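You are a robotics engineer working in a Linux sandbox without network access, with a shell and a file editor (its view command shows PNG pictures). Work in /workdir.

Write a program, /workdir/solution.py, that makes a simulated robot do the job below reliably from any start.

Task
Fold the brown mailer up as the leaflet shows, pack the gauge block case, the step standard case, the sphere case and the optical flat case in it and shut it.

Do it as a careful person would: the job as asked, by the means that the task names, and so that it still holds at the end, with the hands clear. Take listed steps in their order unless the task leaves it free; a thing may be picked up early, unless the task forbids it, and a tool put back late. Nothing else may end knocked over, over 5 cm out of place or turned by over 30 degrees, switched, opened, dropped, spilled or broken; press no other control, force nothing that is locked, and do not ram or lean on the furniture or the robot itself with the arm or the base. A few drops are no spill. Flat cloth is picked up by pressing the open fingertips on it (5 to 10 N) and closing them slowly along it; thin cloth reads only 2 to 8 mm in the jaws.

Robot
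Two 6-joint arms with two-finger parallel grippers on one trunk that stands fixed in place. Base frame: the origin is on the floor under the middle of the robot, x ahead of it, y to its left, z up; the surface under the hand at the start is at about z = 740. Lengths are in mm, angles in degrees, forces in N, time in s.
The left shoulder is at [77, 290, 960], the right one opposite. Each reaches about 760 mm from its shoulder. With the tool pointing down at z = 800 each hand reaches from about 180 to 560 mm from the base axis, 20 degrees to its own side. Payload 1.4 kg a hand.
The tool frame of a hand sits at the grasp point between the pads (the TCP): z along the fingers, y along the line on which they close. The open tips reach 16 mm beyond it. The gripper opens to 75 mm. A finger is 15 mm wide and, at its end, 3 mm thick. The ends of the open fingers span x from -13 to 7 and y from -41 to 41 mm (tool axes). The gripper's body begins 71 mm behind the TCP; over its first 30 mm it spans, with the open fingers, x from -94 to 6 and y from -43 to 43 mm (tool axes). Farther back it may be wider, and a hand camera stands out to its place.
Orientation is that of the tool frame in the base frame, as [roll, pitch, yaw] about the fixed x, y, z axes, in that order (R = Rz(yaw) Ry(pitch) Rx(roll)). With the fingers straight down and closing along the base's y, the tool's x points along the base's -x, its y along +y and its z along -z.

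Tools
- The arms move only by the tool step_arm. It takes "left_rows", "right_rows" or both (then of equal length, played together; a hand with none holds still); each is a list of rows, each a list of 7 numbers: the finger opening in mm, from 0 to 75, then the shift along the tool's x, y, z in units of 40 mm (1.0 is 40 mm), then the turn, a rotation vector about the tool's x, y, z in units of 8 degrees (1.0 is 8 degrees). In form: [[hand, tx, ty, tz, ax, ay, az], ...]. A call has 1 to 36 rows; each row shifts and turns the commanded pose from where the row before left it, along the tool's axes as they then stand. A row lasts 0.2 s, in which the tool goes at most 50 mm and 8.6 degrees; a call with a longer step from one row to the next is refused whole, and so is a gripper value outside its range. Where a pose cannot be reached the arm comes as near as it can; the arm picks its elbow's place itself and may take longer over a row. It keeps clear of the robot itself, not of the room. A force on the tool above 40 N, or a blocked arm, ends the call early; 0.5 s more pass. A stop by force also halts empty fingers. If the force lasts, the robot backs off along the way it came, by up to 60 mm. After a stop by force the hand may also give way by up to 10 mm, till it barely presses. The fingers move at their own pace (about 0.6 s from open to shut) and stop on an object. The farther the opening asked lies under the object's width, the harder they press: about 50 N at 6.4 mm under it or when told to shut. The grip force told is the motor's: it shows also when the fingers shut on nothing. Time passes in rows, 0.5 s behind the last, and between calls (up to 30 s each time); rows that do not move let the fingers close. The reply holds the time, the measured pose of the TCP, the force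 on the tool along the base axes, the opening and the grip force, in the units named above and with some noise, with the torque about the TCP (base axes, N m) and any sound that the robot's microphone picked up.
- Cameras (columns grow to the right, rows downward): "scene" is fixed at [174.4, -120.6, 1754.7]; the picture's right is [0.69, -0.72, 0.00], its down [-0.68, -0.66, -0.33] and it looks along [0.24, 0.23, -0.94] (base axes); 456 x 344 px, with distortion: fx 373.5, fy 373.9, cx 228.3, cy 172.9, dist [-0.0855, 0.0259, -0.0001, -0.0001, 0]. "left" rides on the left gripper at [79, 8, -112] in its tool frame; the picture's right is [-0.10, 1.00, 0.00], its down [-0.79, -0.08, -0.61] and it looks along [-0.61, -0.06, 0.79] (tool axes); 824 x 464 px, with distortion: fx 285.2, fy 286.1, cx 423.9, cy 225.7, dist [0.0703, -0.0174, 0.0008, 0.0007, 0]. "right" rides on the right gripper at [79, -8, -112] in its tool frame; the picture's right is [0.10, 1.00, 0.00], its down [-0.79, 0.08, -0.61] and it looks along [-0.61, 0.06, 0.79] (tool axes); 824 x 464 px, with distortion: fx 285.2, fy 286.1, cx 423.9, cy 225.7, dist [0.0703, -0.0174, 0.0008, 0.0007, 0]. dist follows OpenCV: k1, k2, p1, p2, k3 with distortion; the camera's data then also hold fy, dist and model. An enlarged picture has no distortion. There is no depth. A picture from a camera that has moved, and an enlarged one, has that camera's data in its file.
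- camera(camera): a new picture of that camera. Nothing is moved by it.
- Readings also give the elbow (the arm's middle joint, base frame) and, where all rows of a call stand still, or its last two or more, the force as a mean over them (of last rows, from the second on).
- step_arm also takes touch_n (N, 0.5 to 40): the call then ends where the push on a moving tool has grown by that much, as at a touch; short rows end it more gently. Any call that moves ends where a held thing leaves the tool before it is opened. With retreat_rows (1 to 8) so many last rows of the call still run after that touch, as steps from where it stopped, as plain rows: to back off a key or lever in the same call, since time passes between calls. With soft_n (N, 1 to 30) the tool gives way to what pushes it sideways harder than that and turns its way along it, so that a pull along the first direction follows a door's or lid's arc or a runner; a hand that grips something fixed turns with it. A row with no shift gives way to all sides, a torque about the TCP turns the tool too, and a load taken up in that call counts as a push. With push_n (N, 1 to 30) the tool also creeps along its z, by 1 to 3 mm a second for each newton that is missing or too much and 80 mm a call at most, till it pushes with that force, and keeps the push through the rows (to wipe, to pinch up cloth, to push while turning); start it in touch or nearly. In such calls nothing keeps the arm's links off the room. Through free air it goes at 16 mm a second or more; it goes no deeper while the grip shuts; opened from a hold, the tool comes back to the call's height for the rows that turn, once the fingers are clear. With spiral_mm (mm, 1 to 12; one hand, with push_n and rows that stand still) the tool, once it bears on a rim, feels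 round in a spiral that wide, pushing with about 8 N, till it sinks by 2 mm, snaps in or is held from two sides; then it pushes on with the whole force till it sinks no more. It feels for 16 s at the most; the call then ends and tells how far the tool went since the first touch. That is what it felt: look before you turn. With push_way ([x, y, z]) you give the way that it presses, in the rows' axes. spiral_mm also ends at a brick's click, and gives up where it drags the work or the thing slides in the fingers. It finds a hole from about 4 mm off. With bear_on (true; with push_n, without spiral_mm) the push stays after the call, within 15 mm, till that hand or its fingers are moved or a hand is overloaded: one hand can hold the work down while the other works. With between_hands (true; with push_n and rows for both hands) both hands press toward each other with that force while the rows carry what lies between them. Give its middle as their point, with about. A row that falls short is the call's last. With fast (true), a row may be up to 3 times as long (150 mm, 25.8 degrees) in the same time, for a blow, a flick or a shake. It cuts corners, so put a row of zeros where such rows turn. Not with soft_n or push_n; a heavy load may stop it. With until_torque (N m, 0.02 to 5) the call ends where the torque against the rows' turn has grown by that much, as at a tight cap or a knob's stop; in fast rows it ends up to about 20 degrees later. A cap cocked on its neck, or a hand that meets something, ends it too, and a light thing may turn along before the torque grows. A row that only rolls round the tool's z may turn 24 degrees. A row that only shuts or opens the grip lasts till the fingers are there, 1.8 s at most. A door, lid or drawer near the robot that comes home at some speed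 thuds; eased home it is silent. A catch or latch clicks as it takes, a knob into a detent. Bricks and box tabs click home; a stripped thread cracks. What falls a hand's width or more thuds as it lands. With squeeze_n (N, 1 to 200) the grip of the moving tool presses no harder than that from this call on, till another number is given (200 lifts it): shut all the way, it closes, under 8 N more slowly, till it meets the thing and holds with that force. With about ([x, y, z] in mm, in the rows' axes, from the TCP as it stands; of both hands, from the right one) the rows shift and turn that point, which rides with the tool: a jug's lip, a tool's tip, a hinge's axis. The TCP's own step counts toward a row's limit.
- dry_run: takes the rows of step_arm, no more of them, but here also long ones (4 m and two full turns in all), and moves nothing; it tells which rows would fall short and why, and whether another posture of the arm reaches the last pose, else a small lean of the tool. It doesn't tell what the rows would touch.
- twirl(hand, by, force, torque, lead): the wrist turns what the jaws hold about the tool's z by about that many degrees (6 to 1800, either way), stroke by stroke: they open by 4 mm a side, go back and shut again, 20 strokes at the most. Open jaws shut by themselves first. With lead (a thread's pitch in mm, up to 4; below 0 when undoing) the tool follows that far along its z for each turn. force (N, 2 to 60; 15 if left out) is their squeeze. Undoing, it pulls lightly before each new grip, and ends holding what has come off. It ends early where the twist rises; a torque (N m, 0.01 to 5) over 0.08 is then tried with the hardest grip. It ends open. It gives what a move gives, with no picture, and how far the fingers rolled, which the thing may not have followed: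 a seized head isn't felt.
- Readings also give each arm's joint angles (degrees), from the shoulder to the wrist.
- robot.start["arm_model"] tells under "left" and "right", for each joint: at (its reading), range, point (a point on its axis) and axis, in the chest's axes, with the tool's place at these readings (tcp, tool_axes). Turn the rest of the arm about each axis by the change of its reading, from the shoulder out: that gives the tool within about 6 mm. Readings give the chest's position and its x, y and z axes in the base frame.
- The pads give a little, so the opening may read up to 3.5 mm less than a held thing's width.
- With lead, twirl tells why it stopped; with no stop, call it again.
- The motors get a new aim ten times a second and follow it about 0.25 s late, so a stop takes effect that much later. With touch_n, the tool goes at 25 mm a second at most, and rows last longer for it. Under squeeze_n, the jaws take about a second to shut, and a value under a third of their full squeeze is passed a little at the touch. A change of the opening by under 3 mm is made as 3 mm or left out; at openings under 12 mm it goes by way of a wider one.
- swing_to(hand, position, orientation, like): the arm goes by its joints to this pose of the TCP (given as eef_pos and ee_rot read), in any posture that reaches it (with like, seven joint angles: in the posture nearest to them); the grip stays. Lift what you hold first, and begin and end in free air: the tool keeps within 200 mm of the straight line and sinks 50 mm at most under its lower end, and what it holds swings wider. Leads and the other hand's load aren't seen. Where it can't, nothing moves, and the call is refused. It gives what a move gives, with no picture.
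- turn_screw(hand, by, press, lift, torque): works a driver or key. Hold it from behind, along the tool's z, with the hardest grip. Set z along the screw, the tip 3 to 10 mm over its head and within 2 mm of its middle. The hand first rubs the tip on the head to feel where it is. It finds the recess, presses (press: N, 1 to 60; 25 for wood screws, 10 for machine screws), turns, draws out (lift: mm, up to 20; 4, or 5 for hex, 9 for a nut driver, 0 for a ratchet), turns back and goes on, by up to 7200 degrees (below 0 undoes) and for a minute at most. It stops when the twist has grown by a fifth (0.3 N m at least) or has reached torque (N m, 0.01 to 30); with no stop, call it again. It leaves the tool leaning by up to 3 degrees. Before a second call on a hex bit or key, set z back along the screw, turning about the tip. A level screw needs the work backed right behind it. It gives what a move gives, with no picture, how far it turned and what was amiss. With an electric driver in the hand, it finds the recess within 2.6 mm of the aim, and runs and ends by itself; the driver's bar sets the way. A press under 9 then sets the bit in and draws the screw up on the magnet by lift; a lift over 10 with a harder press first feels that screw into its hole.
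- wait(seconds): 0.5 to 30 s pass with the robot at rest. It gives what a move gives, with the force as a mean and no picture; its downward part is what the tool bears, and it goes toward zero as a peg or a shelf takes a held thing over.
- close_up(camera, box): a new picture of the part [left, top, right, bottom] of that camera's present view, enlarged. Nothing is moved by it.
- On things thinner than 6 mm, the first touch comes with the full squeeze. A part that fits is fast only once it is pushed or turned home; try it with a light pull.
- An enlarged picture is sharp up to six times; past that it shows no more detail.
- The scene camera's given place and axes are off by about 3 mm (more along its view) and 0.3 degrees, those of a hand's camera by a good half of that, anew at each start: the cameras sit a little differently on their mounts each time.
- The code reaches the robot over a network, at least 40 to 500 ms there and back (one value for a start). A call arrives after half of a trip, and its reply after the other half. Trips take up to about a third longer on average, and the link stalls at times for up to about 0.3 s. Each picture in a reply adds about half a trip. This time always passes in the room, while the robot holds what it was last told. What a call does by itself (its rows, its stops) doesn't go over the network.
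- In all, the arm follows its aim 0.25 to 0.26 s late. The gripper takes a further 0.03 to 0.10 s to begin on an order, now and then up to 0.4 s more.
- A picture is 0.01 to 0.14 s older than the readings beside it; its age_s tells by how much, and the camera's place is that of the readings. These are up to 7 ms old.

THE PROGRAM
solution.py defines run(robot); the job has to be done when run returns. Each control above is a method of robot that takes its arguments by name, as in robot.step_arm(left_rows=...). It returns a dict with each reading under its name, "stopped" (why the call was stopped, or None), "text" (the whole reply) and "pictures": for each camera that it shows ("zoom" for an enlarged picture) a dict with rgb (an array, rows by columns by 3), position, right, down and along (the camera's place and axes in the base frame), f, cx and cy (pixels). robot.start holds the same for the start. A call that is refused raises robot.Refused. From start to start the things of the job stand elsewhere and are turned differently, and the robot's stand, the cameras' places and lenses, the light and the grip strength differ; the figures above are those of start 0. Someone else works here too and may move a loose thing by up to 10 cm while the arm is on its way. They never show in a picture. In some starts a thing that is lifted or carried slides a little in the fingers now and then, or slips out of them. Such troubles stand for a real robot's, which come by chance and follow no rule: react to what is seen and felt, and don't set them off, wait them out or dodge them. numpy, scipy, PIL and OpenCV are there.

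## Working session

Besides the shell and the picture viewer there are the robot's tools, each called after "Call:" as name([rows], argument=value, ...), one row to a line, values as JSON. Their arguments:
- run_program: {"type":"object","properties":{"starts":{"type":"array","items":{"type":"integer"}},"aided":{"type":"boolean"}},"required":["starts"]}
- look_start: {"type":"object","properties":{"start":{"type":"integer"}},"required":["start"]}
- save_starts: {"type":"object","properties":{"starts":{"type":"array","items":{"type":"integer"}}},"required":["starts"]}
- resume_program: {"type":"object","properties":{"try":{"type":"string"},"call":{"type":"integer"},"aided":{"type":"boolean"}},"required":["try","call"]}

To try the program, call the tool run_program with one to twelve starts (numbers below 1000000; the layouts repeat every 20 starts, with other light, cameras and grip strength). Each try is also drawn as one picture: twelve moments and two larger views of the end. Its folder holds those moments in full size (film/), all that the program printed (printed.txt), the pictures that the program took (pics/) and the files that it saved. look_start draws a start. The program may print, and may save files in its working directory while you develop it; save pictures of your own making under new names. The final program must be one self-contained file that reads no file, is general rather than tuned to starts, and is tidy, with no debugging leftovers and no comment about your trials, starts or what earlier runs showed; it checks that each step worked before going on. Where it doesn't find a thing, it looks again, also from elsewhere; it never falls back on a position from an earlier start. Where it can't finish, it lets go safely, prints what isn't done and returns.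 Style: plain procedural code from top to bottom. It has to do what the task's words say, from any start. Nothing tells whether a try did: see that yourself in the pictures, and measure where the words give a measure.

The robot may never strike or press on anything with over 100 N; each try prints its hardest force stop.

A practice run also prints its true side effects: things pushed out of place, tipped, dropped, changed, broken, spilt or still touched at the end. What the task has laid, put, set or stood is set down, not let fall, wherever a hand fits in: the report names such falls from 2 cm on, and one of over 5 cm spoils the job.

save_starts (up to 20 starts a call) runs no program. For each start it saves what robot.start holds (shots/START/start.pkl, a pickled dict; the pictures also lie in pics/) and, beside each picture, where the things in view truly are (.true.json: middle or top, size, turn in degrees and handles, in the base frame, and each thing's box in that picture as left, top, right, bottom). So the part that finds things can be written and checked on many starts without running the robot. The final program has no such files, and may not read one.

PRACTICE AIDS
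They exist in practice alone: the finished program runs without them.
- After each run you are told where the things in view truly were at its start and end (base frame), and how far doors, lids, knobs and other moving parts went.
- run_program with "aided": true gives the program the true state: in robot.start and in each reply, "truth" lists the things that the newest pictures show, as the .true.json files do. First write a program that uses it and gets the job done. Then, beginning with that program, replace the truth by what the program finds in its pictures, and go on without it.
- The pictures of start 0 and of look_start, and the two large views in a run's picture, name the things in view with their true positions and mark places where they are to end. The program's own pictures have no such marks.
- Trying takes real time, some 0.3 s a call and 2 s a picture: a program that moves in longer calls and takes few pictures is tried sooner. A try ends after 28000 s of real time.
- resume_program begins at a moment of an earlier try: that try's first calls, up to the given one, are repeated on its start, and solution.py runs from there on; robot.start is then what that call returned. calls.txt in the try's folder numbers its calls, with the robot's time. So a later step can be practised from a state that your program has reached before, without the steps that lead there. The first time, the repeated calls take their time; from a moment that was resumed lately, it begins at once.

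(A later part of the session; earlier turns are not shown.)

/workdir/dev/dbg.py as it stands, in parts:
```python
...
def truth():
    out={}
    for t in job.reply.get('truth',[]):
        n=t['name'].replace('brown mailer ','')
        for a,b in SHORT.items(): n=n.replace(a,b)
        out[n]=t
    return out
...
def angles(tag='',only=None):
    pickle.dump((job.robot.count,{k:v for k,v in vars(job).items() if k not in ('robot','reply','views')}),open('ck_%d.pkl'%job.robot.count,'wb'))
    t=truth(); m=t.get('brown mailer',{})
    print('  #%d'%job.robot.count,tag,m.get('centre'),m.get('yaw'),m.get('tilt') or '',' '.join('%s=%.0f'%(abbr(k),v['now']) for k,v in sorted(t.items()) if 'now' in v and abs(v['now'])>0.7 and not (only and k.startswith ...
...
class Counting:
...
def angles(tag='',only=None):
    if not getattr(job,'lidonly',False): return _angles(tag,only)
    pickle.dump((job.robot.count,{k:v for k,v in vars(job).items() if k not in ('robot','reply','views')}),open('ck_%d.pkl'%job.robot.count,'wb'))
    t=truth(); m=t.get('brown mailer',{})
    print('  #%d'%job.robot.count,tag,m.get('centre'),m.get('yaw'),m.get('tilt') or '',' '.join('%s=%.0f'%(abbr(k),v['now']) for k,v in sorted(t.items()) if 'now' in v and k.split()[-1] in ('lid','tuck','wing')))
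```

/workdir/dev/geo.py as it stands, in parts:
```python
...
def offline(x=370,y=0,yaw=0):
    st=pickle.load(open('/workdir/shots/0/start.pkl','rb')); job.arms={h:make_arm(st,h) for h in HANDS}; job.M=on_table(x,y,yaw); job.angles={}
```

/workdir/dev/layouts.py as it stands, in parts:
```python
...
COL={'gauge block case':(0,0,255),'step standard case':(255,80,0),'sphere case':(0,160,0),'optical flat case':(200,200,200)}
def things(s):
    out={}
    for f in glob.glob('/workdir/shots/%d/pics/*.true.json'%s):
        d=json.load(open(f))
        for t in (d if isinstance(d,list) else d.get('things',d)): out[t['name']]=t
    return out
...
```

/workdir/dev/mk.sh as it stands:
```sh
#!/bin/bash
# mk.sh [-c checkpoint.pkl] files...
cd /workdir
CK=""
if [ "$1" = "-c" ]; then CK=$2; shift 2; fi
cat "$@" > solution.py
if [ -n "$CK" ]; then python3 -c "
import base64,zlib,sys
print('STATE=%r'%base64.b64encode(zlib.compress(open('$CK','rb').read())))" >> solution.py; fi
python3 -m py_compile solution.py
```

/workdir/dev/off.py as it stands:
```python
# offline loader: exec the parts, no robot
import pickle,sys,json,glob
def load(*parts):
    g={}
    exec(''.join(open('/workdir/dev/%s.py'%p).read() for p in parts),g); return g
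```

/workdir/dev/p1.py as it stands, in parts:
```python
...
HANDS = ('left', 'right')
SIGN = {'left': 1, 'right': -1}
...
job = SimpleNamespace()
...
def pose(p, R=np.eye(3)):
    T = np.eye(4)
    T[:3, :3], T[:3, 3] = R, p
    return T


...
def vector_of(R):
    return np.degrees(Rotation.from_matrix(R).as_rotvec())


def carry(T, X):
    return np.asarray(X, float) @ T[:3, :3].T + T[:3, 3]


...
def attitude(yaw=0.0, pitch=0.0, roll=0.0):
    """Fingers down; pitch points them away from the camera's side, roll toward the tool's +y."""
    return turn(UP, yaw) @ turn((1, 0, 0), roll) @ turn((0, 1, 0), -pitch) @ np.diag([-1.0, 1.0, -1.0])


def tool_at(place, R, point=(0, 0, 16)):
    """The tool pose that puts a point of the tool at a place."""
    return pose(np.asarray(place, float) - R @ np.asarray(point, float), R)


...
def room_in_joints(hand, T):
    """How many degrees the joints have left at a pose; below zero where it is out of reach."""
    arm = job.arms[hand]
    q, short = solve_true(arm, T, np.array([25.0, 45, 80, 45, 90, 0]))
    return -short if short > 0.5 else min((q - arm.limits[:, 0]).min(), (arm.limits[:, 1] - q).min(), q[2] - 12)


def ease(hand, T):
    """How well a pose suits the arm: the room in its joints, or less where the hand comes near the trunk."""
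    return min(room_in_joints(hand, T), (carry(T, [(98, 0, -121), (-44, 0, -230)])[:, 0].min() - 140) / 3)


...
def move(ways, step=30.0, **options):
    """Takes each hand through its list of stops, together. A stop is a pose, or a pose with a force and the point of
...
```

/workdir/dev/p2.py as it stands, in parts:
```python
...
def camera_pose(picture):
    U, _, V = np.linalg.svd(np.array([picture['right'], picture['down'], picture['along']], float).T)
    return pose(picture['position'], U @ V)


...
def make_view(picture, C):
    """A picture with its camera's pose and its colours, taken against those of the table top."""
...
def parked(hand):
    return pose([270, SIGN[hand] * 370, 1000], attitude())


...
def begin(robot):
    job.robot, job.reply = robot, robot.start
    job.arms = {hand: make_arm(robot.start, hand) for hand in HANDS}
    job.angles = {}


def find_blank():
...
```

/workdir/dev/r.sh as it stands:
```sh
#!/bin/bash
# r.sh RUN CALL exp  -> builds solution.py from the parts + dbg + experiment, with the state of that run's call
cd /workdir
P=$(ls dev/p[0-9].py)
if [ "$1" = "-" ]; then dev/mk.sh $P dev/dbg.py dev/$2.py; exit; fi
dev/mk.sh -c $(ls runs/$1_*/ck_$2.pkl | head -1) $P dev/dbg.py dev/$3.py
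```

View /workdir/pics/t.png

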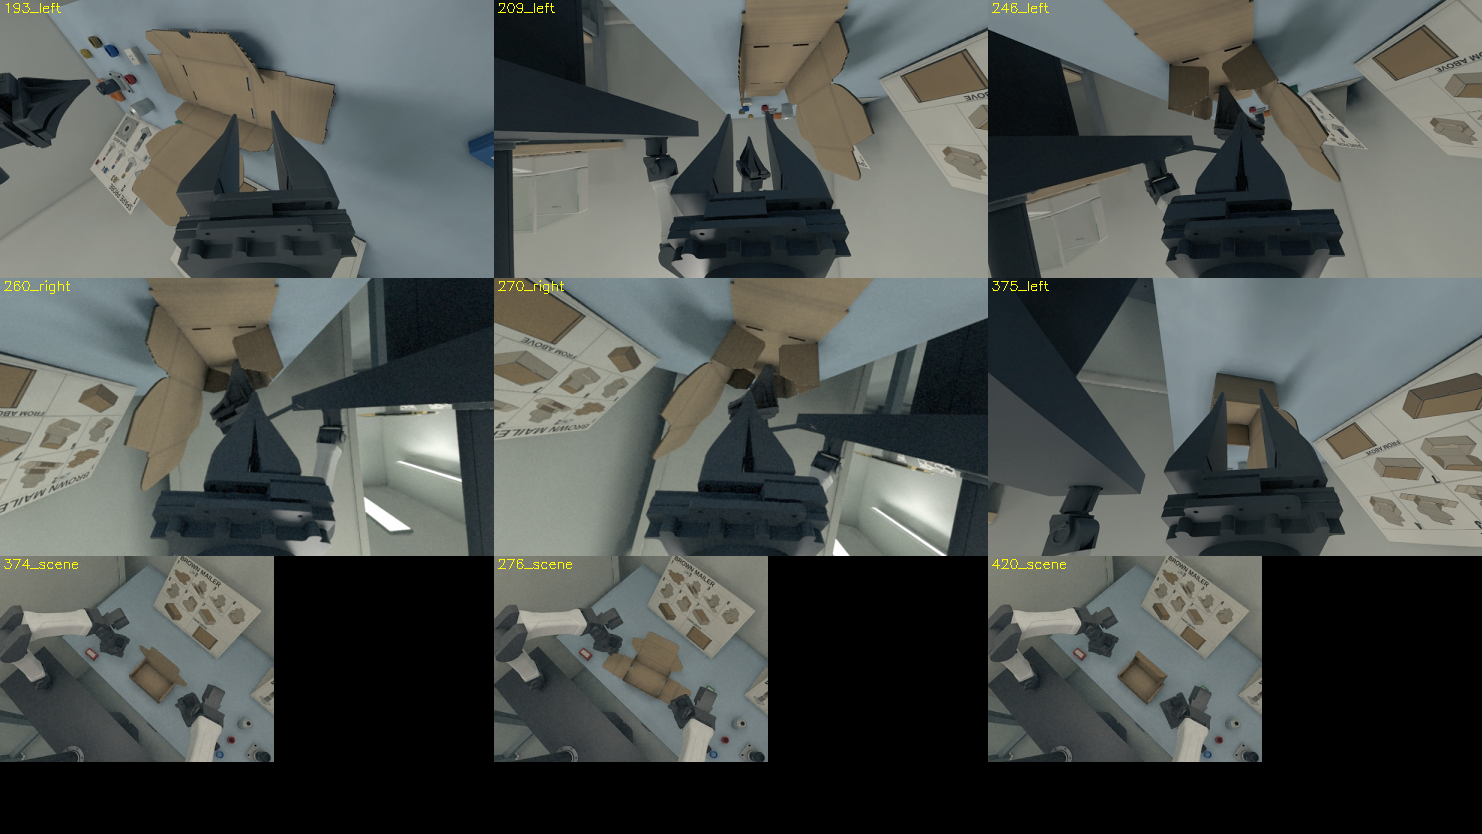

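```bash
cd /workdir; python3 - <<'E'
import sys; sys.path.insert(0,'/workdir/dev')
from layouts import *
np.set_printoptions(precision=2,suppress=True,linewidth=200)
for s in range(20):
    st=pickle.load(open('shots/%d/start.pkl'%s,'rb')); p=st['pictures']['scene']
    T=things(s); m=T['brown mailer']
    v=make_view(p,camera_pose(p))
    out=[]
    print(s,np.round(p['position']).astype(int),round(p['f']),p['rgb'].shape[:2],'M',m['centre'][:2],m['yaw']+90,'L',np.round(st['left_eef_pos']).astype(int),np.round(st['left_ee_rot']).astype(int),'R',np.round(st['right_eef_pos']).astype(int))
E
cat runs/040_start0/pics/308_zoom.json
```

```text
0 [ 174 -121 1755] 374 (344, 456) M [403.0, 18.0] -2.0 L [ 307  129 1003] [180   0 180] R [ 307 -132  982]
1 [  73 -610 1368] 397 (344, 456) M [343.0, 46.0] 2.0 L [350 256 951] [180  -1 180] R [ 317 -105  951]
2 [ 281 -318 1750] 388 (344, 456) M [463.0, 101.0] 7.0 L [338 205 951] [-180    0 -180] R [ 286 -424  979]
3 [ 329   27 1811] 391 (344, 456) M [445.0, 115.0] -6.0 L [ 305  253 1004] [ 179    0 -180] R [270 -44 984]
4 [ 226  -81 1843] 330 (344, 456) M [409.0, 10.0] 2.0 L [ 291  165 1012] [180   0 180] R [ 344 -504  951]
5 [ 136  -74 1795] 324 (344, 456) M [375.0, 67.0] -4.0 L [283 179 998] [180   0 180] R [ 358 -478  949]
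6 [  60 -606 1460] 367 (344, 456) M [351.0, 21.0] -1.0 L [314 111 951] [-180    0  180] R [ 314 -114  989]
7 [ 158  -24 1750] 308 (344, 456) M [309.0, 15.0] 22.0 L [360 163 950] [180   0 180] R [ 312 -116  951]
8 [ 174  -42 1711] 333 (344, 456) M [328.0, 13.0] 2.0 L [309 124 951] [-180    0  180] R [ 317 -102  951]
9 [ 261 -629 1409] 380 (344, 456) M [457.0, 136.0] 5.0 L [309 244 951] [-180    0  180] R [ 270  -44 1000]
10 [  65  -26 1754] 291 (344, 456) M [424.0, 30.0] 10.0 L [359 166 952] [180   0 180] R [ 361 -161  950]
11 [  50 -639 1397] 418 (344, 456) M [325.0, 10.0] -21.0 L [359 163 954] [180   0 180] R [261 -82 988]
12 [ 164 -619 1488] 421 (344, 456) M [326.0, -17.0] 23.0 L [307 125 952] [-179    0  180] R [ 262  -76 1005]
13 [  94 -418 1674] 296 (344, 456) M [435.0, 138.0] -7.0 L [ 305  249 1002] [-180    0  180] R [ 364 -470  949]
14 [ 351 -592 1451] 376 (344, 456) M [460.0, 93.0] -24.0 L [330 215 978] [-180    0  180] R [270 -34 951]
15 [ 226 -579 1540] 345 (344, 456) M [411.0, 53.0] -10.0 L [ 293  161 1025] [-180    0  180] R [322 -90 951]
16 [ 247  -79 1758] 393 (344, 456) M [432.0, 112.0] -22.0 L [332 216 950] [ 180    0 -180] R [265 -62 996]
17 [ 148 -654 1416] 349 (344, 456) M [342.0, 90.0] 7.0 L [382 233 949] [ 180    0 -180] R [326 -72 950]
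18 [ 219 -627 1476] 313 (344, 456) M [391.0, 29.0] -35.0 L [ 299  150 1007] [ 180    0 -180] R [ 314 -113  951]
19 [ 282 -709 1423] 366 (344, 456) M [413.0, -35.0] 17.0 L [309 124 951] [-180    0  180] R [ 343 -196  951]
{"position": [270.2, -103.0, 846.8], "right": [-0.0945, 0.9955, -0.0087], "down": [0.6031, 0.0642, 0.7951], "along": [0.7921, 0.0699, -0.6064], "f": 520.7, "cx": 418.9, "cy": 397.4, "age_s": 0.025}
```

```bash
cd /workdir; python3 - <<'E'
import sys; sys.path.insert(0,'/workdir/dev')
from layouts import *
rows={n:[] for n in COL}
for s in range(20):
    for cam in ('left','right','scene'):
        d=json.load(open('shots/%d/pics/000_%s.true.json'%(s,cam))); im=cv2.imread('shots/%d/pics/000_%s.png'%(s,cam))
        for t in (d if isinstance(d,list) else d.get('things',d)):
            if t['name'] in COL:
                l,tp,r,b=t['box']; cx,cy=(l+r)//2,(tp+b)//2; h=max(r-l,b-tp)*3//4+2
                if min(r-l,b-tp)>22 and cx>h and cy>h:
                    rows[t['name']].append((r-l,cv2.resize(im[cy-h:cy+h,cx-h:cx+h],(150,150),interpolation=cv2.INTER_CUBIC)))
o=[]
for n,r in rows.items():
    r=[i for _,i in sorted(r,key=lambda a:-a[0])][:9]; print(n,len(r)); r+=[np.zeros((150,150,3),np.uint8)]*(9-len(r)); o.append(np.hstack(r))
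cv2.imwrite('pics/t.png',np.vstack(o))
E
```

```text
Traceback (most recent call last):
  File "<stdin>", line 9, in <module>
KeyError: 'box'
```

View /workdir/pics/t.png

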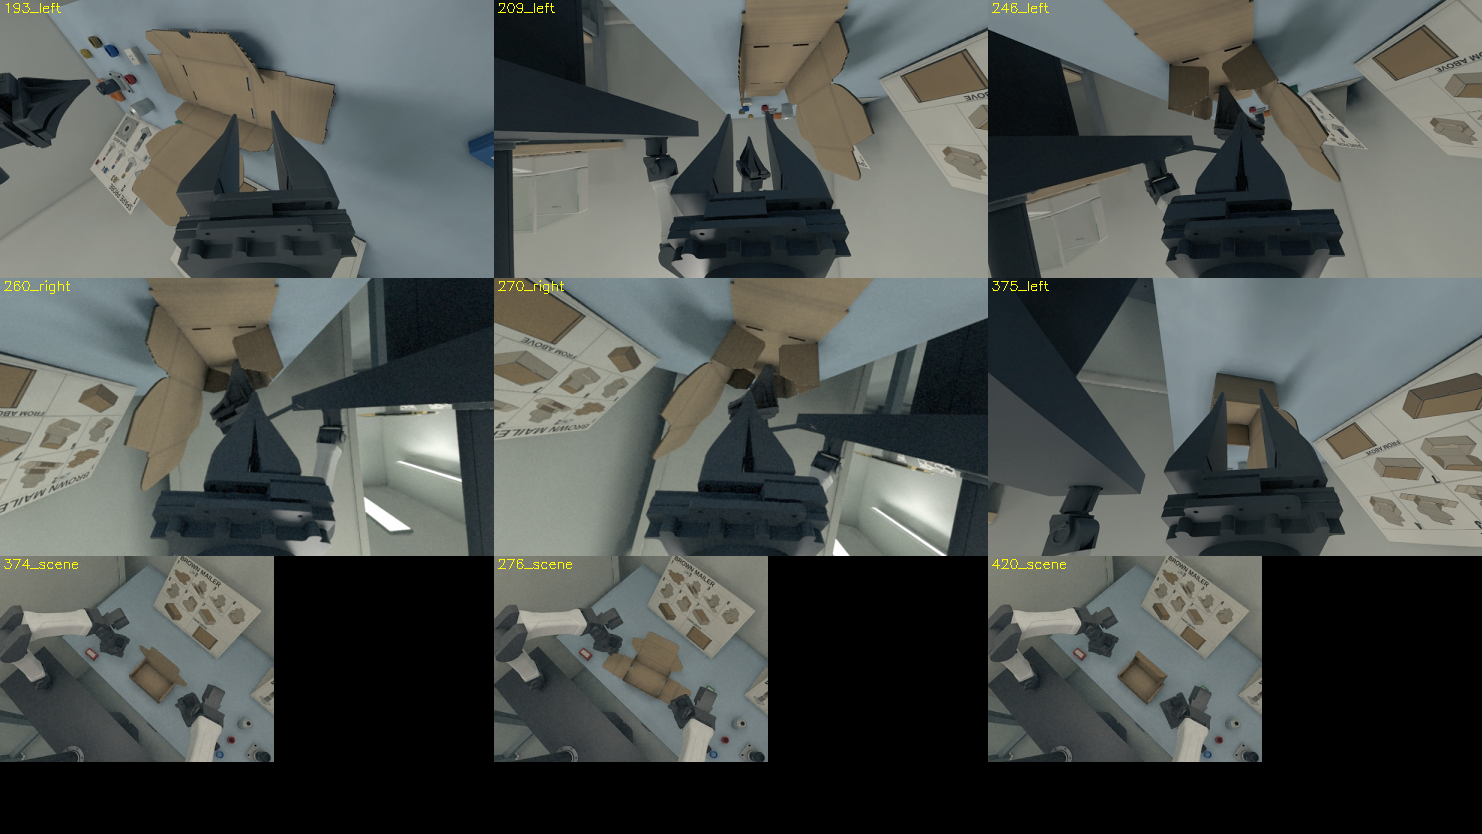

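```bash
cd /workdir; df -h . | tail -1; du -sh runs
python3 - <<'E'
import sys; sys.path.insert(0,'/workdir/dev')
from off import *
globals().update(load('p1','p2','p4','p6','dbg','geo'))
offline(390,0)
def viewpoint(target,yaw,tilt,distance,roll=0):
    R=attitude(yaw,tilt-15,roll)
    return tool_at(target,R,np.array([79,0,-112])+distance*np.array([-np.sin(np.radians(15)),0,np.cos(np.radians(15))]))
for tg,yaw,tilt,d in (((330,300,740),0,5,420),((330,300,740),0,10,450),((560,300,740),0,25,480),((560,300,740),0,30,480),((450,250,740),-90,10,450),((450,420,740),-90,0,420),((450,420,740),90,20,450),((450,400,740),45,20,450),
   ((390,0,770),-90,45,330),((390,60,760),-90,35,330),((390,100,760),-90,30,350),((390,0,760),-45,35,380),((390,0,760),0,20,400),((390,0,760),-20,25,400),((340,0,760),-45,35,380),((340,0,760),-90,40,380)):
    T=viewpoint(tg,yaw,tilt,d); print(tg,yaw,tilt,d,'tcp',T[:3,3].round(),'cam',carry(T,(79,0,-112)).round(),'room %.0f ease %.0f'%(room_in_joints('left',T),ease('left',T)))
print(job.arms['left'].limits)
E
```

```text
/dev/vda        252G  2.1G   80G   3% /
533M	runs
(330, 300, 740) 0 5 420 tcp [ 352.  300. 1034.] cam [ 293.  300. 1158.] room -95 ease -95
(330, 300, 740) 0 10 450 tcp [ 321.  300. 1065.] cam [ 252.  300. 1183.] room -88 ease -88
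(560, 300, 740) 0 25 480 tcp [ 454.  300. 1078.] cam [ 357.  300. 1175.] room -54 ease -54
(560, 300, 740) 0 30 480 tcp [ 425.  300. 1068.] cam [ 320.  300. 1156.] room -4 ease -4
(450, 250, 740) -90 10 450 tcp [ 450.  259. 1065.] cam [ 450.  328. 1183.] room -141 ease -141
(450, 420, 740) -90 0 420 tcp [ 450.  373. 1031.] cam [ 450.  420. 1160.] room -29 ease -29
(450, 420, 740) 90 20 450 tcp [ 450.  355. 1058.] cam [ 450.  266. 1163.] room -162 ease -162
(450, 400, 740) 45 20 450 tcp [ 404.  354. 1058.] cam [ 341.  291. 1163.] room -67 ease -67
(390, 0, 770) -90 45 330 tcp [390. 109. 946.] cam [ 390.  233. 1003.] room 30 ease 30
(390, 60, 760) -90 35 330 tcp [390. 137. 952.] cam [ 390.  249. 1030.] room 22 ease 22
(390, 100, 760) -90 30 350 tcp [390. 170. 975.] cam [ 390.  275. 1063.] room 13 ease 13
(390, 0, 760) -45 35 380 tcp [315.  75. 993.] cam [ 236.  154. 1071.] room 28 ease 27
(390, 0, 760) 0 20 400 tcp [ 342.    0. 1031.] cam [ 253.    0. 1136.] room -98 ease -98
(390, 0, 760) -20 25 400 tcp [ 323.   25. 1026.] cam [ 231.   58. 1123.] room 1 ease 1
(340, 0, 760) -45 35 380 tcp [265.  75. 993.] cam [ 186.  154. 1071.] room 28 ease 10
(340, 0, 760) -90 40 380 tcp [340. 125. 983.] cam [ 340.  244. 1051.] room 21 ease 21
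[[-148.  173.]
 [ -88.  118.]
 [   2.  175.]
 [ -88.   88.]
 [   2.  178.]
 [-118.  118.]]
```

```bash
cd /workdir; cat >> dev/dbg.py <<'E'
LOG=[]
_look=look
def look(camera,*a,**k):
    v=_look(camera,*a,**k)
    LOG.append(dict(count=job.robot.count,camera=camera,position=list(v.picture['position']),C=v.C,truth=truth(),tag=getattr(job,'tag',''),M=getattr(job,'M',None),angles=dict(job.angles)))
    pickle.dump(LOG,open('views.pkl','wb'))
    return v
E
cat > dev/e30.py <<'E'
def viewpoint(target,yaw,tilt,distance):
    return tool_at(target,attitude(yaw,tilt-15),(79-0.26*distance,0,0.97*distance-112))
def run(robot):
    begin(Counting(robot)); known=dict(truth()); job.tag='calib'
    find_blank(); angles('calibrated'); print('M',job.M[:2,3],vector_of(job.M[:3,:3])[2])
    job.tag='over'
    for x,z,pitch in ((300,985,0),(420,1000,10),(470,1000,25)):
        move({h:[pose([x,SIGN[h]*300,z],attitude(0,pitch))]*2 for h in HANDS},step=40)
        for h in HANDS: look(h); known.update(truth())
    for names in (('gauge block case','sphere case'),('step standard case','optical flat case')):
        job.tag='close'
        for h,n in zip(HANDS,names):
            t=known[n]; job.arms[h].grip=75
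            opts=[tool_at(t['centre'],attitude(t['yaw']+k*180-90,p),(0,0,105)) for k in (0,1) for p in (10,20,40)]
            T=max(opts,key=lambda T:ease(h,T)); move({h:[T,T]},step=40); look(h); move({h:parked(h)},step=40)
    job.tag='mailer'
    move({h:[viewpoint(carry(job.M,(0,SIGN[h]*30,20)),-SIGN[h]*60,38,370)]*2 for h in HANDS},step=40)
    for h in HANDS: look(h)
    look('scene')
E
dev/r.sh - - e30
```

```text
cat: dev/-.py: No such file or directory
```

Call:
run_program(starts=[1,3,7,12,14,19], aided=true)

```text
start 1: the program crashed; ended at 0 s after 0 calls; force stops 0; side effects: none; picture: runs/063_start1/film.png
truly, at the start (base frame, mm): brown mailer middle [343.0, 46.0, 741.0], turned -88.0 degrees; gauge block case middle [347.0, 321.0, 750.0], turned 68.0 degrees; brown mailer inside top [347.0, 46.0, 743.0], turned -88.0 degrees; step standard case middle [446.0, 356.0, 749.0], turned -26.0 degrees; sphere case middle [340.0, -231.0, 752.0], turned -42.0 degrees; optical flat case middle [547.0, -231.0, 749.0], turned 130.0 degrees; brown mailer right wall top middle [349.0, -103.0, 741.0], turned to 0.0 degrees (shut 90.0, open 0.0); brown mailer left inner wall middle [336.0, 228.0, 741.0], turned to 0.0 degrees (shut 90.0, open 0.0); brown mailer right inner wall middle [350.0, -135.0, 741.0], turned to 0.0 degrees (shut 90.0, open 0.0); brown mailer right outer wall middle [348.0, -71.0, 741.0], turned to -0.0 degrees (shut 90.0, open 0.0); brown mailer left wall top middle [338.0, 196.0, 741.0], turned to 0.0 degrees (shut 90.0, open 0.0); brown mailer right front ear middle [266.0, -65.0, 741.0], turned to -0.0 degrees (shut 90.0, open 0.0); brown mailer left outer wall middle [339.0, 164.0, 741.0], turned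 to -0.0 degrees (shut 90.0, open 0.0); brown mailer left back ear middle [421.0, 158.0, 741.0], turned to 0.0 degrees (shut 90.0, open 0.0); brown mailer right back ear middle [429.0, -59.0, 741.0], turned to 0.0 degrees (shut 90.0, open 0.0); brown mailer left front ear middle [258.0, 152.0, 741.0], turned to -0.0 degrees (shut 90.0, open 0.0)
truly, at the end (base frame, mm): brown mailer middle [343.0, 46.0, 741.0], turned -88.0 degrees; gauge block case middle [347.0, 321.0, 750.0], turned 68.0 degrees; brown mailer inside top [347.0, 46.0, 743.0], turned -88.0 degrees; step standard case middle [446.0, 356.0, 749.0], turned -26.0 degrees; sphere case middle [340.0, -231.0, 752.0], turned -42.0 degrees; optical flat case middle [547.0, -231.0, 749.0], turned 130.0 degrees; brown mailer right wall top middle [349.0, -103.0, 741.0], turned to 0.0 degrees (shut 90.0, open 0.0); brown mailer left inner wall middle [336.0, 228.0, 741.0], turned to 0.0 degrees (shut 90.0, open 0.0); brown mailer right inner wall middle [350.0, -135.0, 741.0], turned to 0.0 degrees (shut 90.0, open 0.0); brown mailer right outer wall middle [348.0, -71.0, 741.0], turned to -0.0 degrees (shut 90.0, open 0.0); brown mailer left wall top middle [338.0, 196.0, 741.0], turned to 0.0 degrees (shut 90.0, open 0.0); brown mailer right front ear middle [266.0, -65.0, 741.0], turned to -0.0 degrees (shut 90.0, open 0.0); brown mailer left outer wall middle [339.0, 164.0, 741.0], turned to -0.0 degrees (shut 90.0, open 0.0); brown mailer left back ear middle [421.0, 158.0, 741.0], turned to 0.0 degrees (shut 90.0, open 0.0); brown mailer right back ear middle [429.0, -59.0, 741.0], turned to 0.0 degrees (shut 90.0, open 0.0); brown mailer left front ear middle [258.0, 152.0, 741.0], turned to -0.0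 degrees (shut 90.0, open 0.0)
truly, parts that move: brown mailer right wall top turns from 90 (shut) to 0 (open) degrees: 0 at the start, 0 to 0 on the way, 0 at the end; brown mailer left inner wall turns from 90 (shut) to 0 (open) degrees: 0 at the start, 0 to 0 on the way, 0 at the end; brown mailer right inner wall turns from 90 (shut) to 0 (open) degrees: 0 at the start, 0 to 0 on the way, 0 at the end; brown mailer right outer wall turns from 90 (shut) to 0 (open) degrees: -0 at the start, -0 to -0 on the way, -0 at the end; brown mailer left wall top turns from 90 (shut) to 0 (open) degrees: 0 at the start, 0 to 0 on the way, 0 at the end; brown mailer right front ear turns from 90 (shut) to 0 (open) degrees: -0 at the start, -0 to -0 on the way, -0 at the end; brown mailer left outer wall turns from 90 (shut) to 0 (open) degrees: -0 at the start, -0 to -0 on the way, -0 at the end; brown mailer left back ear turns from 90 (shut) to 0 (open) degrees: 0 at the start, 0 to 0 on the way, 0 at the end
Traceback (most recent call last):
KeyError: 'run'

start 3: the program crashed; ended at 0 s after 0 calls; force stops 0; side effects: none; picture: runs/063_start3/film.png
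truly, at the start (base frame, mm): brown mailer middle [445.0, 115.0, 741.0], turned -96.0 degrees; gauge block case middle [659.0, 395.0, 750.0], turned -16.0 degrees; brown mailer inside top [449.0, 115.0, 743.0], turned -96.0 degrees; step standard case middle [413.0, 425.0, 749.0], turned -99.0 degrees; sphere case middle [526.0, -109.0, 752.0], turned -178.0 degrees; optical flat case middle [415.0, -254.0, 749.0], turned -116.0 degrees; brown mailer right front ear middle [353.0, 16.0, 741.0], turned to -0.0 degrees (shut 90.0, open 0.0); brown mailer left front ear middle [376.0, 232.0, 741.0], turned to -0.0 degrees (shut 90.0, open 0.0); brown mailer right inner wall middle [426.0, -66.0, 741.0], turned to 0.0 degrees (shut 90.0, open 0.0); brown mailer right wall top middle [429.0, -34.0, 741.0], turned to 0.0 degrees (shut 90.0, open 0.0); brown mailer right outer wall middle [433.0, -2.0, 741.0], turned to -0.0 degrees (shut 90.0, open 0.0); brown mailer front wall middle [363.0, 124.0, 741.0], turned to 0.0 degrees (shut 90.0, open 0.0); brown mailer left outer wall middle [458.0, 232.0, 741.0], turned to -0.0 degrees (shut 90.0, open 0.0); brown mailer left wall top middle [461.0, 264.0, 741.0], turned to 0.0 degrees (shut 90.0, open 0.0); brown mailer left inner wall middle [465.0, 296.0, 741.0], turned to 0.0 degrees (shut 90.0, open 0.0); brown mailer right back ear middle [515.0, -2.0, 741.0], turned to 0.0 degrees (shut 90.0, open 0.0)
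truly, at the end (base frame, mm): brown mailer middle [445.0, 115.0, 741.0], turned -96.0 degrees; gauge block case middle [659.0, 395.0, 750.0], turned -16.0 degrees; brown mailer inside top [449.0, 115.0, 743.0], turned -96.0 degrees; step standard case middle [413.0, 425.0, 749.0], turned -99.0 degrees; sphere case middle [526.0, -109.0, 752.0], turned -178.0 degrees; optical flat case middle [415.0, -254.0, 749.0], turned -116.0 degrees; brown mailer right front ear middle [353.0, 16.0, 741.0], turned to -0.0 degrees (shut 90.0, open 0.0); brown mailer left front ear middle [376.0, 232.0, 741.0], turned to -0.0 degrees (shut 90.0, open 0.0); brown mailer right inner wall middle [426.0, -66.0, 741.0], turned to 0.0 degrees (shut 90.0, open 0.0); brown mailer right wall top middle [429.0, -34.0, 741.0], turned to 0.0 degrees (shut 90.0, open 0.0); brown mailer right outer wall middle [433.0, -2.0, 741.0], turned to -0.0 degrees (shut 90.0, open 0.0); brown mailer front wall middle [363.0, 124.0, 741.0], turned to 0.0 degrees (shut 90.0, open 0.0); brown mailer left outer wall middle [458.0, 232.0, 741.0], turned to -0.0 degrees (shut 90.0, open 0.0); brown mailer left wall top middle [461.0, 264.0, 741.0], turned to 0.0 degrees (shut 90.0, open 0.0); brown mailer left inner wall middle [465.0, 296.0, 741.0], turned to 0.0 degrees (shut 90.0, open 0.0); brown mailer right back ear middle [515.0, -2.0, 741.0], turned to 0.0 degrees (shut 90.0, open 0.0)
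truly, parts that move: brown mailer right front ear turns from 90 (shut) to 0 (open) degrees: -0 at the start, -0 to -0 on the way, -0 at the end; brown mailer left front ear turns from 90 (shut) to 0 (open) degrees: -0 at the start, -0 to -0 on the way, -0 at the end; brown mailer right inner wall turns from 90 (shut) to 0 (open) degrees: 0 at the start, 0 to 0 on the way, 0 at the end; brown mailer right wall top turns from 90 (shut) to 0 (open) degrees: 0 at the start, 0 to 0 on the way, 0 at the end; brown mailer right outer wall turns from 90 (shut) to 0 (open) degrees: -0 at the start, -0 to -0 on the way, -0 at the end; brown mailer front wall turns from 90 (shut) to 0 (open) degrees: 0 at the start, 0 to 0 on the way, 0 at the end; brown mailer left outer wall turns from 90 (shut) to 0 (open) degrees: -0 at the start, -0 to -0 on the way, -0 at the end; brown mailer left wall top turns from 90 (shut) to 0 (open) degrees: 0 at the start, 0 to 0 on the way, 0 at the end
Traceback (most recent call last):
KeyError: 'run'

start 7: the program crashed; ended at 0 s after 0 calls; force stops 0; side effects: none; picture: runs/063_start7/film.png
truly, at the start (base frame, mm): brown mailer middle [309.0, 15.0, 741.0], turned -68.0 degrees; gauge block case middle [275.0, 268.0, 750.0], turned -159.0 degrees; brown mailer inside top [312.0, 16.0, 743.0], turned -68.0 degrees; step standard case middle [410.0, 301.0, 749.0], turned -40.0 degrees; sphere case middle [494.0, -179.0, 752.0], turned 74.0 degrees; optical flat case middle [297.0, -245.0, 749.0], turned 89.0 degrees; brown mailer left back ear middle [343.0, 146.0, 741.0], turned to 0.0 degrees (shut 90.0, open 0.0); brown mailer right front ear middle [274.0, -117.0, 741.0], turned to -0.0 degrees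 (shut 90.0, open 0.0); brown mailer right outer wall middle [353.0, -94.0, 741.0], turned to -0.0 degrees (shut 90.0, open 0.0); brown mailer right wall top middle [365.0, -124.0, 741.0], turned to 0.0 degrees (shut 90.0, open 0.0); brown mailer left lid wing middle [424.0, 168.0, 741.0], turned to 0.0 degrees (shut 90.0, open 0.0); brown mailer right inner wall middle [377.0, -153.0, 741.0], turned to 0.0 degrees (shut 90.0, open 0.0); brown mailer left outer wall middle [264.0, 124.0, 741.0], turned to -0.0 degrees (shut 90.0, open 0.0); brown mailer left wall top middle [252.0, 153.0, 741.0], turned to 0.0 degrees (shut 90.0, open 0.0); brown mailer back wall middle [386.0, 46.0, 741.0], turned to -0.0 degrees (shut 90.0, open 0.0); brown mailer left inner wall middle [240.0, 183.0, 741.0], turned to 0.0 degrees (shut 90.0, open 0.0)
truly, at the end (base frame, mm): brown mailer middle [309.0, 15.0, 741.0], turned -68.0 degrees; gauge block case middle [275.0, 268.0, 750.0], turned -159.0 degrees; brown mailer inside top [312.0, 16.0, 743.0], turned -68.0 degrees; step standard case middle [410.0, 301.0, 749.0], turned -40.0 degrees; sphere case middle [494.0, -179.0, 752.0], turned 74.0 degrees; optical flat case middle [297.0, -245.0, 749.0], turned 89.0 degrees; brown mailer left back ear middle [343.0, 146.0, 741.0], turned to 0.0 degrees (shut 90.0, open 0.0); brown mailer right front ear middle [274.0, -117.0, 741.0], turned to -0.0 degrees (shut 90.0, open 0.0); brown mailer right outer wall middle [353.0, -94.0, 741.0], turned to -0.0 degrees (shut 90.0, open 0.0); brown mailer right wall top middle [365.0, -124.0, 741.0], turned to 0.0 degrees (shut 90.0, open 0.0); brown mailer left lid wing middle [424.0, 168.0, 741.0], turned to 0.0 degrees (shut 90.0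, open 0.0); brown mailer right inner wall middle [377.0, -153.0, 741.0], turned to 0.0 degrees (shut 90.0, open 0.0); brown mailer left outer wall middle [264.0, 124.0, 741.0], turned to -0.0 degrees (shut 90.0, open 0.0); brown mailer left wall top middle [252.0, 153.0, 741.0], turned to 0.0 degrees (shut 90.0, open 0.0); brown mailer back wall middle [386.0, 46.0, 741.0], turned to -0.0 degrees (shut 90.0, open 0.0); brown mailer left inner wall middle [240.0, 183.0, 741.0], turned to 0.0 degrees (shut 90.0, open 0.0)
truly, parts that move: brown mailer left back ear turns from 90 (shut) to 0 (open) degrees: 0 at the start, 0 to 0 on the way, 0 at the end; brown mailer right front ear turns from 90 (shut) to 0 (open) degrees: -0 at the start, -0 to -0 on the way, -0 at the end; brown mailer right outer wall turns from 90 (shut) to 0 (open) degrees: -0 at the start, -0 to -0 on the way, -0 at the end; brown mailer right wall top turns from 90 (shut) to 0 (open) degrees: 0 at the start, 0 to 0 on the way, 0 at the end; brown mailer left lid wing turns from 90 (shut) to 0 (open) degrees: 0 at the start, 0 to 0 on the way, 0 at the end; brown mailer right inner wall turns from 90 (shut) to 0 (open) degrees: 0 at the start, 0 to 0 on the way, 0 at the end; brown mailer left outer wall turns from 90 (shut) to 0 (open) degrees: -0 at the start, -0 to -0 on the way, -0 at the end; brown mailer left wall top turns from 90 (shut) to 0 (open) degrees: 0 at the start, 0 to 0 on the way, 0 at the end
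Traceback (most recent call last):
KeyError: 'run'

start 12: the program crashed; ended at 0 s after 0 calls; force stops 0; side effects: none; picture: runs/063_start12/film.png
truly, at the start (base frame, mm): brown mailer middle [326.0, -17.0, 741.0], turned -67.0 degrees; gauge block case middle [500.0, 249.0, 750.0], turned 48.0 degrees; brown mailer inside top [330.0, -15.0, 743.0], turned -67.0 degrees; step standard case middle [277.0, 364.0, 749.0], turned 145.0 degrees; sphere case middle [554.0, -237.0, 752.0], turned -16.0 degrees; optical flat case middle [434.0, -262.0, 749.0], turned 52.0 degrees; brown mailer left wall top middle [268.0, 121.0, 741.0], turned to 0.0 degrees (shut 90.0, open 0.0); brown mailer left outer wall middle [281.0, 92.0, 741.0], turned to -0.0 degrees (shut 90.0, open 0.0); brown mailer left back ear middle [360.0, 115.0, 741.0], turned to 0.0 degrees (shut 90.0, open 0.0); brown mailer left inner wall middle [256.0, 151.0, 741.0], turned to 0.0 degrees (shut 90.0, open 0.0); brown mailer left front ear middle [209.0, 52.0, 741.0], turned to -0.0 degrees (shut 90.0, open 0.0); brown mailer left lid wing middle [441.0, 137.0, 741.0], turned to 0.0 degrees (shut 90.0, open 0.0); brown mailer back wall middle [403.0, 15.0, 741.0], turned to -0.0 degrees (shut 90.0, open 0.0); brown mailer front wall middle [250.0, -49.0, 741.0], turned to 0.0 degrees (shut 90.0, open 0.0); brown mailer right front ear middle [293.0, -149.0, 741.0], turned to -0.0 degrees (shut 90.0, open 0.0); brown mailer lid middle [478.0, 47.0, 741.0], turned to -0.0 degrees (shut 90.0, open 0.0)
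truly, at the end (base frame, mm): brown mailer middle [326.0, -17.0, 741.0], turned -67.0 degrees; gauge block case middle [500.0, 249.0, 750.0], turned 48.0 degrees; brown mailer inside top [330.0, -15.0, 743.0], turned -67.0 degrees; step standard case middle [277.0, 364.0, 749.0], turned 145.0 degrees; sphere case middle [554.0, -237.0, 752.0], turned -16.0 degrees; optical flat case middle [434.0, -262.0, 749.0], turned 52.0 degrees; brown mailer left wall top middle [268.0, 121.0, 741.0], turned to 0.0 degrees (shut 90.0, open 0.0); brown mailer left outer wall middle [281.0, 92.0, 741.0], turned to -0.0 degrees (shut 90.0, open 0.0); brown mailer left back ear middle [360.0, 115.0, 741.0], turned to 0.0 degrees (shut 90.0, open 0.0); brown mailer left inner wall middle [256.0, 151.0, 741.0], turned to 0.0 degrees (shut 90.0, open 0.0); brown mailer left front ear middle [209.0, 52.0, 741.0], turned to -0.0 degrees (shut 90.0, open 0.0); brown mailer left lid wing middle [441.0, 137.0, 741.0], turned to 0.0 degrees (shut 90.0, open 0.0); brown mailer back wall middle [403.0, 15.0, 741.0], turned to -0.0 degrees (shut 90.0, open 0.0); brown mailer front wall middle [250.0, -49.0, 741.0], turned to 0.0 degrees (shut 90.0, open 0.0); brown mailer right front ear middle [293.0, -149.0, 741.0], turned to -0.0 degrees (shut 90.0, open 0.0); brown mailer lid middle [478.0, 47.0, 741.0], turned to -0.0 degrees (shut 90.0, open 0.0)
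truly, parts that move: brown mailer left wall top turns from 90 (shut) to 0 (open) degrees: 0 at the start, 0 to 0 on the way, 0 at the end; brown mailer left outer wall turns from 90 (shut) to 0 (open) degrees: -0 at the start, -0 to -0 on the way, -0 at the end; brown mailer left back ear turns from 90 (shut) to 0 (open) degrees: 0 at the start, 0 to 0 on the way, 0 at the end; brown mailer left inner wall turns from 90 (shut) to 0 (open) degrees: 0 at the start, 0 to 0 on the way, 0 at the end; brown mailer left front ear turns from 90 (shut) to 0 (open) degrees: -0 at the start, -0 to -0 on the way, -0 at the end; brown mailer left lid wing turns from 90 (shut) to 0 (open) degrees: 0 at the start, 0 to 0 on the way, 0 at the end; brown mailer back wall turns from 90 (shut) to 0 (open) degrees: -0 at the start, -0 to -0 on the way, -0 at the end; brown mailer front wall turns from 90 (shut) to 0 (open) degrees: 0 at the start, 0 to 0 on the way, 0 at the end
Traceback (most recent call last):
KeyError: 'run'

start 14: the program crashed; ended at 0 s after 0 calls; force stops 0; side effects: none; picture: runs/063_start14/film.png
truly, at the start (base frame, mm): brown mailer middle [460.0, 93.0, 741.0], turned -114.0 degrees; gauge block case middle [487.0, 339.0, 750.0], turned -145.0 degrees; brown mailer inside top [464.0, 91.0, 743.0], turned -114.0 degrees; step standard case middle [396.0, 322.0, 749.0], turned 56.0 degrees; sphere case middle [484.0, -133.0, 752.0], turned -13.0 degrees; optical flat case middle [408.0, -203.0, 749.0], turned -7.0 degrees; brown mailer right front ear middle [341.0, 27.0, 741.0], turned to -0.0 degrees (shut 90.0, open 0.0); brown mailer right inner wall middle [385.0, -73.0, 741.0], turned to 0.0 degrees (shut 90.0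, open 0.0); brown mailer right wall top middle [398.0, -44.0, 741.0], turned to 0.0 degrees (shut 90.0, open 0.0); brown mailer right outer wall middle [412.0, -14.0, 741.0], turned to -0.0 degrees (shut 90.0, open 0.0); brown mailer left front ear middle [430.0, 225.0, 741.0], turned to -0.0 degrees (shut 90.0, open 0.0); brown mailer front wall middle [385.0, 127.0, 741.0], turned to 0.0 degrees (shut 90.0, open 0.0); brown mailer left outer wall middle [508.0, 200.0, 741.0], turned to -0.0 degrees (shut 90.0, open 0.0); brown mailer right back ear middle [490.0, -40.0, 741.0], turned to 0.0 degrees (shut 90.0, open 0.0); brown mailer left wall top middle [522.0, 229.0, 741.0], turned to 0.0 degrees (shut 90.0, open 0.0); brown mailer left inner wall middle [535.0, 258.0, 741.0], turned to 0.0 degrees (shut 90.0, open 0.0)
truly, at the end (base frame, mm): brown mailer middle [460.0, 93.0, 741.0], turned -114.0 degrees; gauge block case middle [487.0, 339.0, 750.0], turned -145.0 degrees; brown mailer inside top [464.0, 91.0, 743.0], turned -114.0 degrees; step standard case middle [396.0, 322.0, 749.0], turned 56.0 degrees; sphere case middle [484.0, -133.0, 752.0], turned -13.0 degrees; optical flat case middle [408.0, -203.0, 749.0], turned -7.0 degrees; brown mailer right front ear middle [341.0, 27.0, 741.0], turned to -0.0 degrees (shut 90.0, open 0.0); brown mailer right inner wall middle [385.0, -73.0, 741.0], turned to 0.0 degrees (shut 90.0, open 0.0); brown mailer right wall top middle [398.0, -44.0, 741.0], turned to 0.0 degrees (shut 90.0, open 0.0); brown mailer right outer wall middle [412.0, -14.0, 741.0], turned to -0.0 degrees (shut 90.0, open 0.0); brown mailer left front ear middle [430.0, 225.0, 741.0], turned to -0.0 degrees (shut 90.0, open 0.0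); brown mailer front wall middle [385.0, 127.0, 741.0], turned to 0.0 degrees (shut 90.0, open 0.0); brown mailer left outer wall middle [508.0, 200.0, 741.0], turned to -0.0 degrees (shut 90.0, open 0.0); brown mailer right back ear middle [490.0, -40.0, 741.0], turned to 0.0 degrees (shut 90.0, open 0.0); brown mailer left wall top middle [522.0, 229.0, 741.0], turned to 0.0 degrees (shut 90.0, open 0.0); brown mailer left inner wall middle [535.0, 258.0, 741.0], turned to 0.0 degrees (shut 90.0, open 0.0)
truly, parts that move: brown mailer right front ear turns from 90 (shut) to 0 (open) degrees: -0 at the start, -0 to -0 on the way, -0 at the end; brown mailer right inner wall turns from 90 (shut) to 0 (open) degrees: 0 at the start, 0 to 0 on the way, 0 at the end; brown mailer right wall top turns from 90 (shut) to 0 (open) degrees: 0 at the start, 0 to 0 on the way, 0 at the end; brown mailer right outer wall turns from 90 (shut) to 0 (open) degrees: -0 at the start, -0 to -0 on the way, -0 at the end; brown mailer left front ear turns from 90 (shut) to 0 (open) degrees: -0 at the start, -0 to -0 on the way, -0 at the end; brown mailer front wall turns from 90 (shut) to 0 (open) degrees: 0 at the start, 0 to 0 on the way, 0 at the end; brown mailer left outer wall turns from 90 (shut) to 0 (open) degrees: -0 at the start, -0 to -0 on the way, -0 at the end; brown mailer right back ear turns from 90 (shut) to 0 (open) degrees: 0 at the start, 0 to 0 on the way, 0 at the end
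Traceback (most recent call last):
KeyError: 'run'

start 19: the program crashed; ended at 0 s after 0 calls; force stops 0; side effects: none; picture: runs/063_start19/film.png
truly, at the start (base frame, mm): brown mailer middle [413.0, -35.0, 741.0], turned -73.0 degrees; gauge block case middle [338.0, 291.0, 750.0], turned -151.0 degrees; brown mailer inside top [417.0, -33.0, 743.0], turned -73.0 degrees; step standard case middle [512.0, 287.0, 749.0], turned 95.0 degrees; sphere case middle [336.0, -367.0, 752.0], turned 172.0 degrees; optical flat case middle [591.0, -293.0, 749.0], turned -133.0 degrees; brown mailer right front ear middle [366.0, -162.0, 741.0], turned to -0.0 degrees (shut 90.0, open 0.0); brown mailer left inner wall middle [361.0, 139.0, 741.0], turned to 0.0 degrees (shut 90.0, open 0.0); brown mailer left wall top middle [371.0, 109.0, 741.0], turned to 0.0 degrees (shut 90.0, open 0.0); brown mailer left front ear middle [304.0, 46.0, 741.0], turned to -0.0 degrees (shut 90.0, open 0.0); brown mailer left outer wall middle [380.0, 78.0, 741.0], turned to -0.0 degrees (shut 90.0, open 0.0); brown mailer right wall top middle [456.0, -178.0, 741.0], turned to 0.0 degrees (shut 90.0, open 0.0); brown mailer right outer wall middle [447.0, -147.0, 741.0], turned to -0.0 degrees (shut 90.0, open 0.0); brown mailer right inner wall middle [465.0, -209.0, 741.0], turned to 0.0 degrees (shut 90.0, open 0.0); brown mailer front wall middle [334.0, -58.0, 741.0], turned to 0.0 degrees (shut 90.0, open 0.0); brown mailer left back ear middle [461.0, 93.0, 741.0], turned to 0.0 degrees (shut 90.0, open 0.0)
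truly, at the end (base frame, mm): brown mailer middle [413.0, -35.0, 741.0], turned -73.0 degrees; gauge block case middle [338.0, 291.0, 750.0], turned -151.0 degrees; brown mailer inside top [417.0, -33.0, 743.0], turned -73.0 degrees; step standard case middle [512.0, 287.0, 749.0], turned 95.0 degrees; sphere case middle [336.0, -367.0, 752.0], turned 172.0 degrees; optical flat case middle [591.0, -293.0, 749.0], turned -133.0 degrees; brown mailer right front ear middle [366.0, -162.0, 741.0], turned to -0.0 degrees (shut 90.0, open 0.0); brown mailer left inner wall middle [361.0, 139.0, 741.0], turned to 0.0 degrees (shut 90.0, open 0.0); brown mailer left wall top middle [371.0, 109.0, 741.0], turned to 0.0 degrees (shut 90.0, open 0.0); brown mailer left front ear middle [304.0, 46.0, 741.0], turned to -0.0 degrees (shut 90.0, open 0.0); brown mailer left outer wall middle [380.0, 78.0, 741.0], turned to -0.0 degrees (shut 90.0, open 0.0); brown mailer right wall top middle [456.0, -178.0, 741.0], turned to 0.0 degrees (shut 90.0, open 0.0); brown mailer right outer wall middle [447.0, -147.0, 741.0], turned to -0.0 degrees (shut 90.0, open 0.0); brown mailer right inner wall middle [465.0, -209.0, 741.0], turned to 0.0 degrees (shut 90.0, open 0.0); brown mailer front wall middle [334.0, -58.0, 741.0], turned to 0.0 degrees (shut 90.0, open 0.0); brown mailer left back ear middle [461.0, 93.0, 741.0], turned to 0.0 degrees (shut 90.0, open 0.0)
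truly, parts that move: brown mailer right front ear turns from 90 (shut) to 0 (open) degrees: -0 at the start, -0 to -0 on the way, -0 at the end; brown mailer left inner wall turns from 90 (shut) to 0 (open) degrees: 0 at the start, 0 to 0 on the way, 0 at the end; brown mailer left wall top turns from 90 (shut) to 0 (open) degrees: 0 at the start, 0 to 0 on the way, 0 at the end; brown mailer left front ear turns from 90 (shut) to 0 (open) degrees: -0 at the start, -0 to -0 on the way, -0 at the end; brown mailer left outer wall turns from 90 (shut) to 0 (open) degrees: -0 at the start, -0 to -0 on the way, -0 at the end; brown mailer right wall top turns from 90 (shut) to 0 (open) degrees: 0 at the start, 0 to 0 on the way, 0 at the end; brown mailer right outer wall turns from 90 (shut) to 0 (open) degrees: -0 at the start, -0 to -0 on the way, -0 at the end; brown mailer right inner wall turns from 90 (shut) to 0 (open) degrees: 0 at the start, 0 to 0 on the way, 0 at the end
Traceback (most recent call last):
KeyError: 'run'
```

```bash
cd /workdir; cat > dev/r.sh <<'E'
#!/bin/bash
# r.sh RUN CALL exp | r.sh - - exp  -> builds solution.py from the parts + dbg + experiment
cd /workdir
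P=$(ls dev/p[0-9].py)
if [ "$1" = "-" ]; then dev/mk.sh $P dev/dbg.py dev/$3.py; else
dev/mk.sh -c $(ls runs/$1_*/ck_$2.pkl | head -1) $P dev/dbg.py dev/$3.py; fi
python3 dev/lint.py
E
cat > dev/lint.py <<'E'
# undefined global names in solution.py
import dis,builtins,types
src=open('/workdir/solution.py').read(); g={}; code=compile(src,'solution.py','exec'); exec(code,g)
def walk(c):
    for i in dis.get_instructions(c):
        if i.opname=='LOAD_GLOBAL' and i.argval not in g and not hasattr(builtins,i.argval): print('UNDEFINED',i.argval,'in',c.co_name)
    for k in c.co_consts:
        if isinstance(k,types.CodeType): walk(k)
walk(code); print('built' if 'run' in g else 'NO RUN',len(src.splitlines()),'lines')
E
dev/r.sh - - e30
```

```text
UNDEFINED STATE in restore
built 980 lines
```

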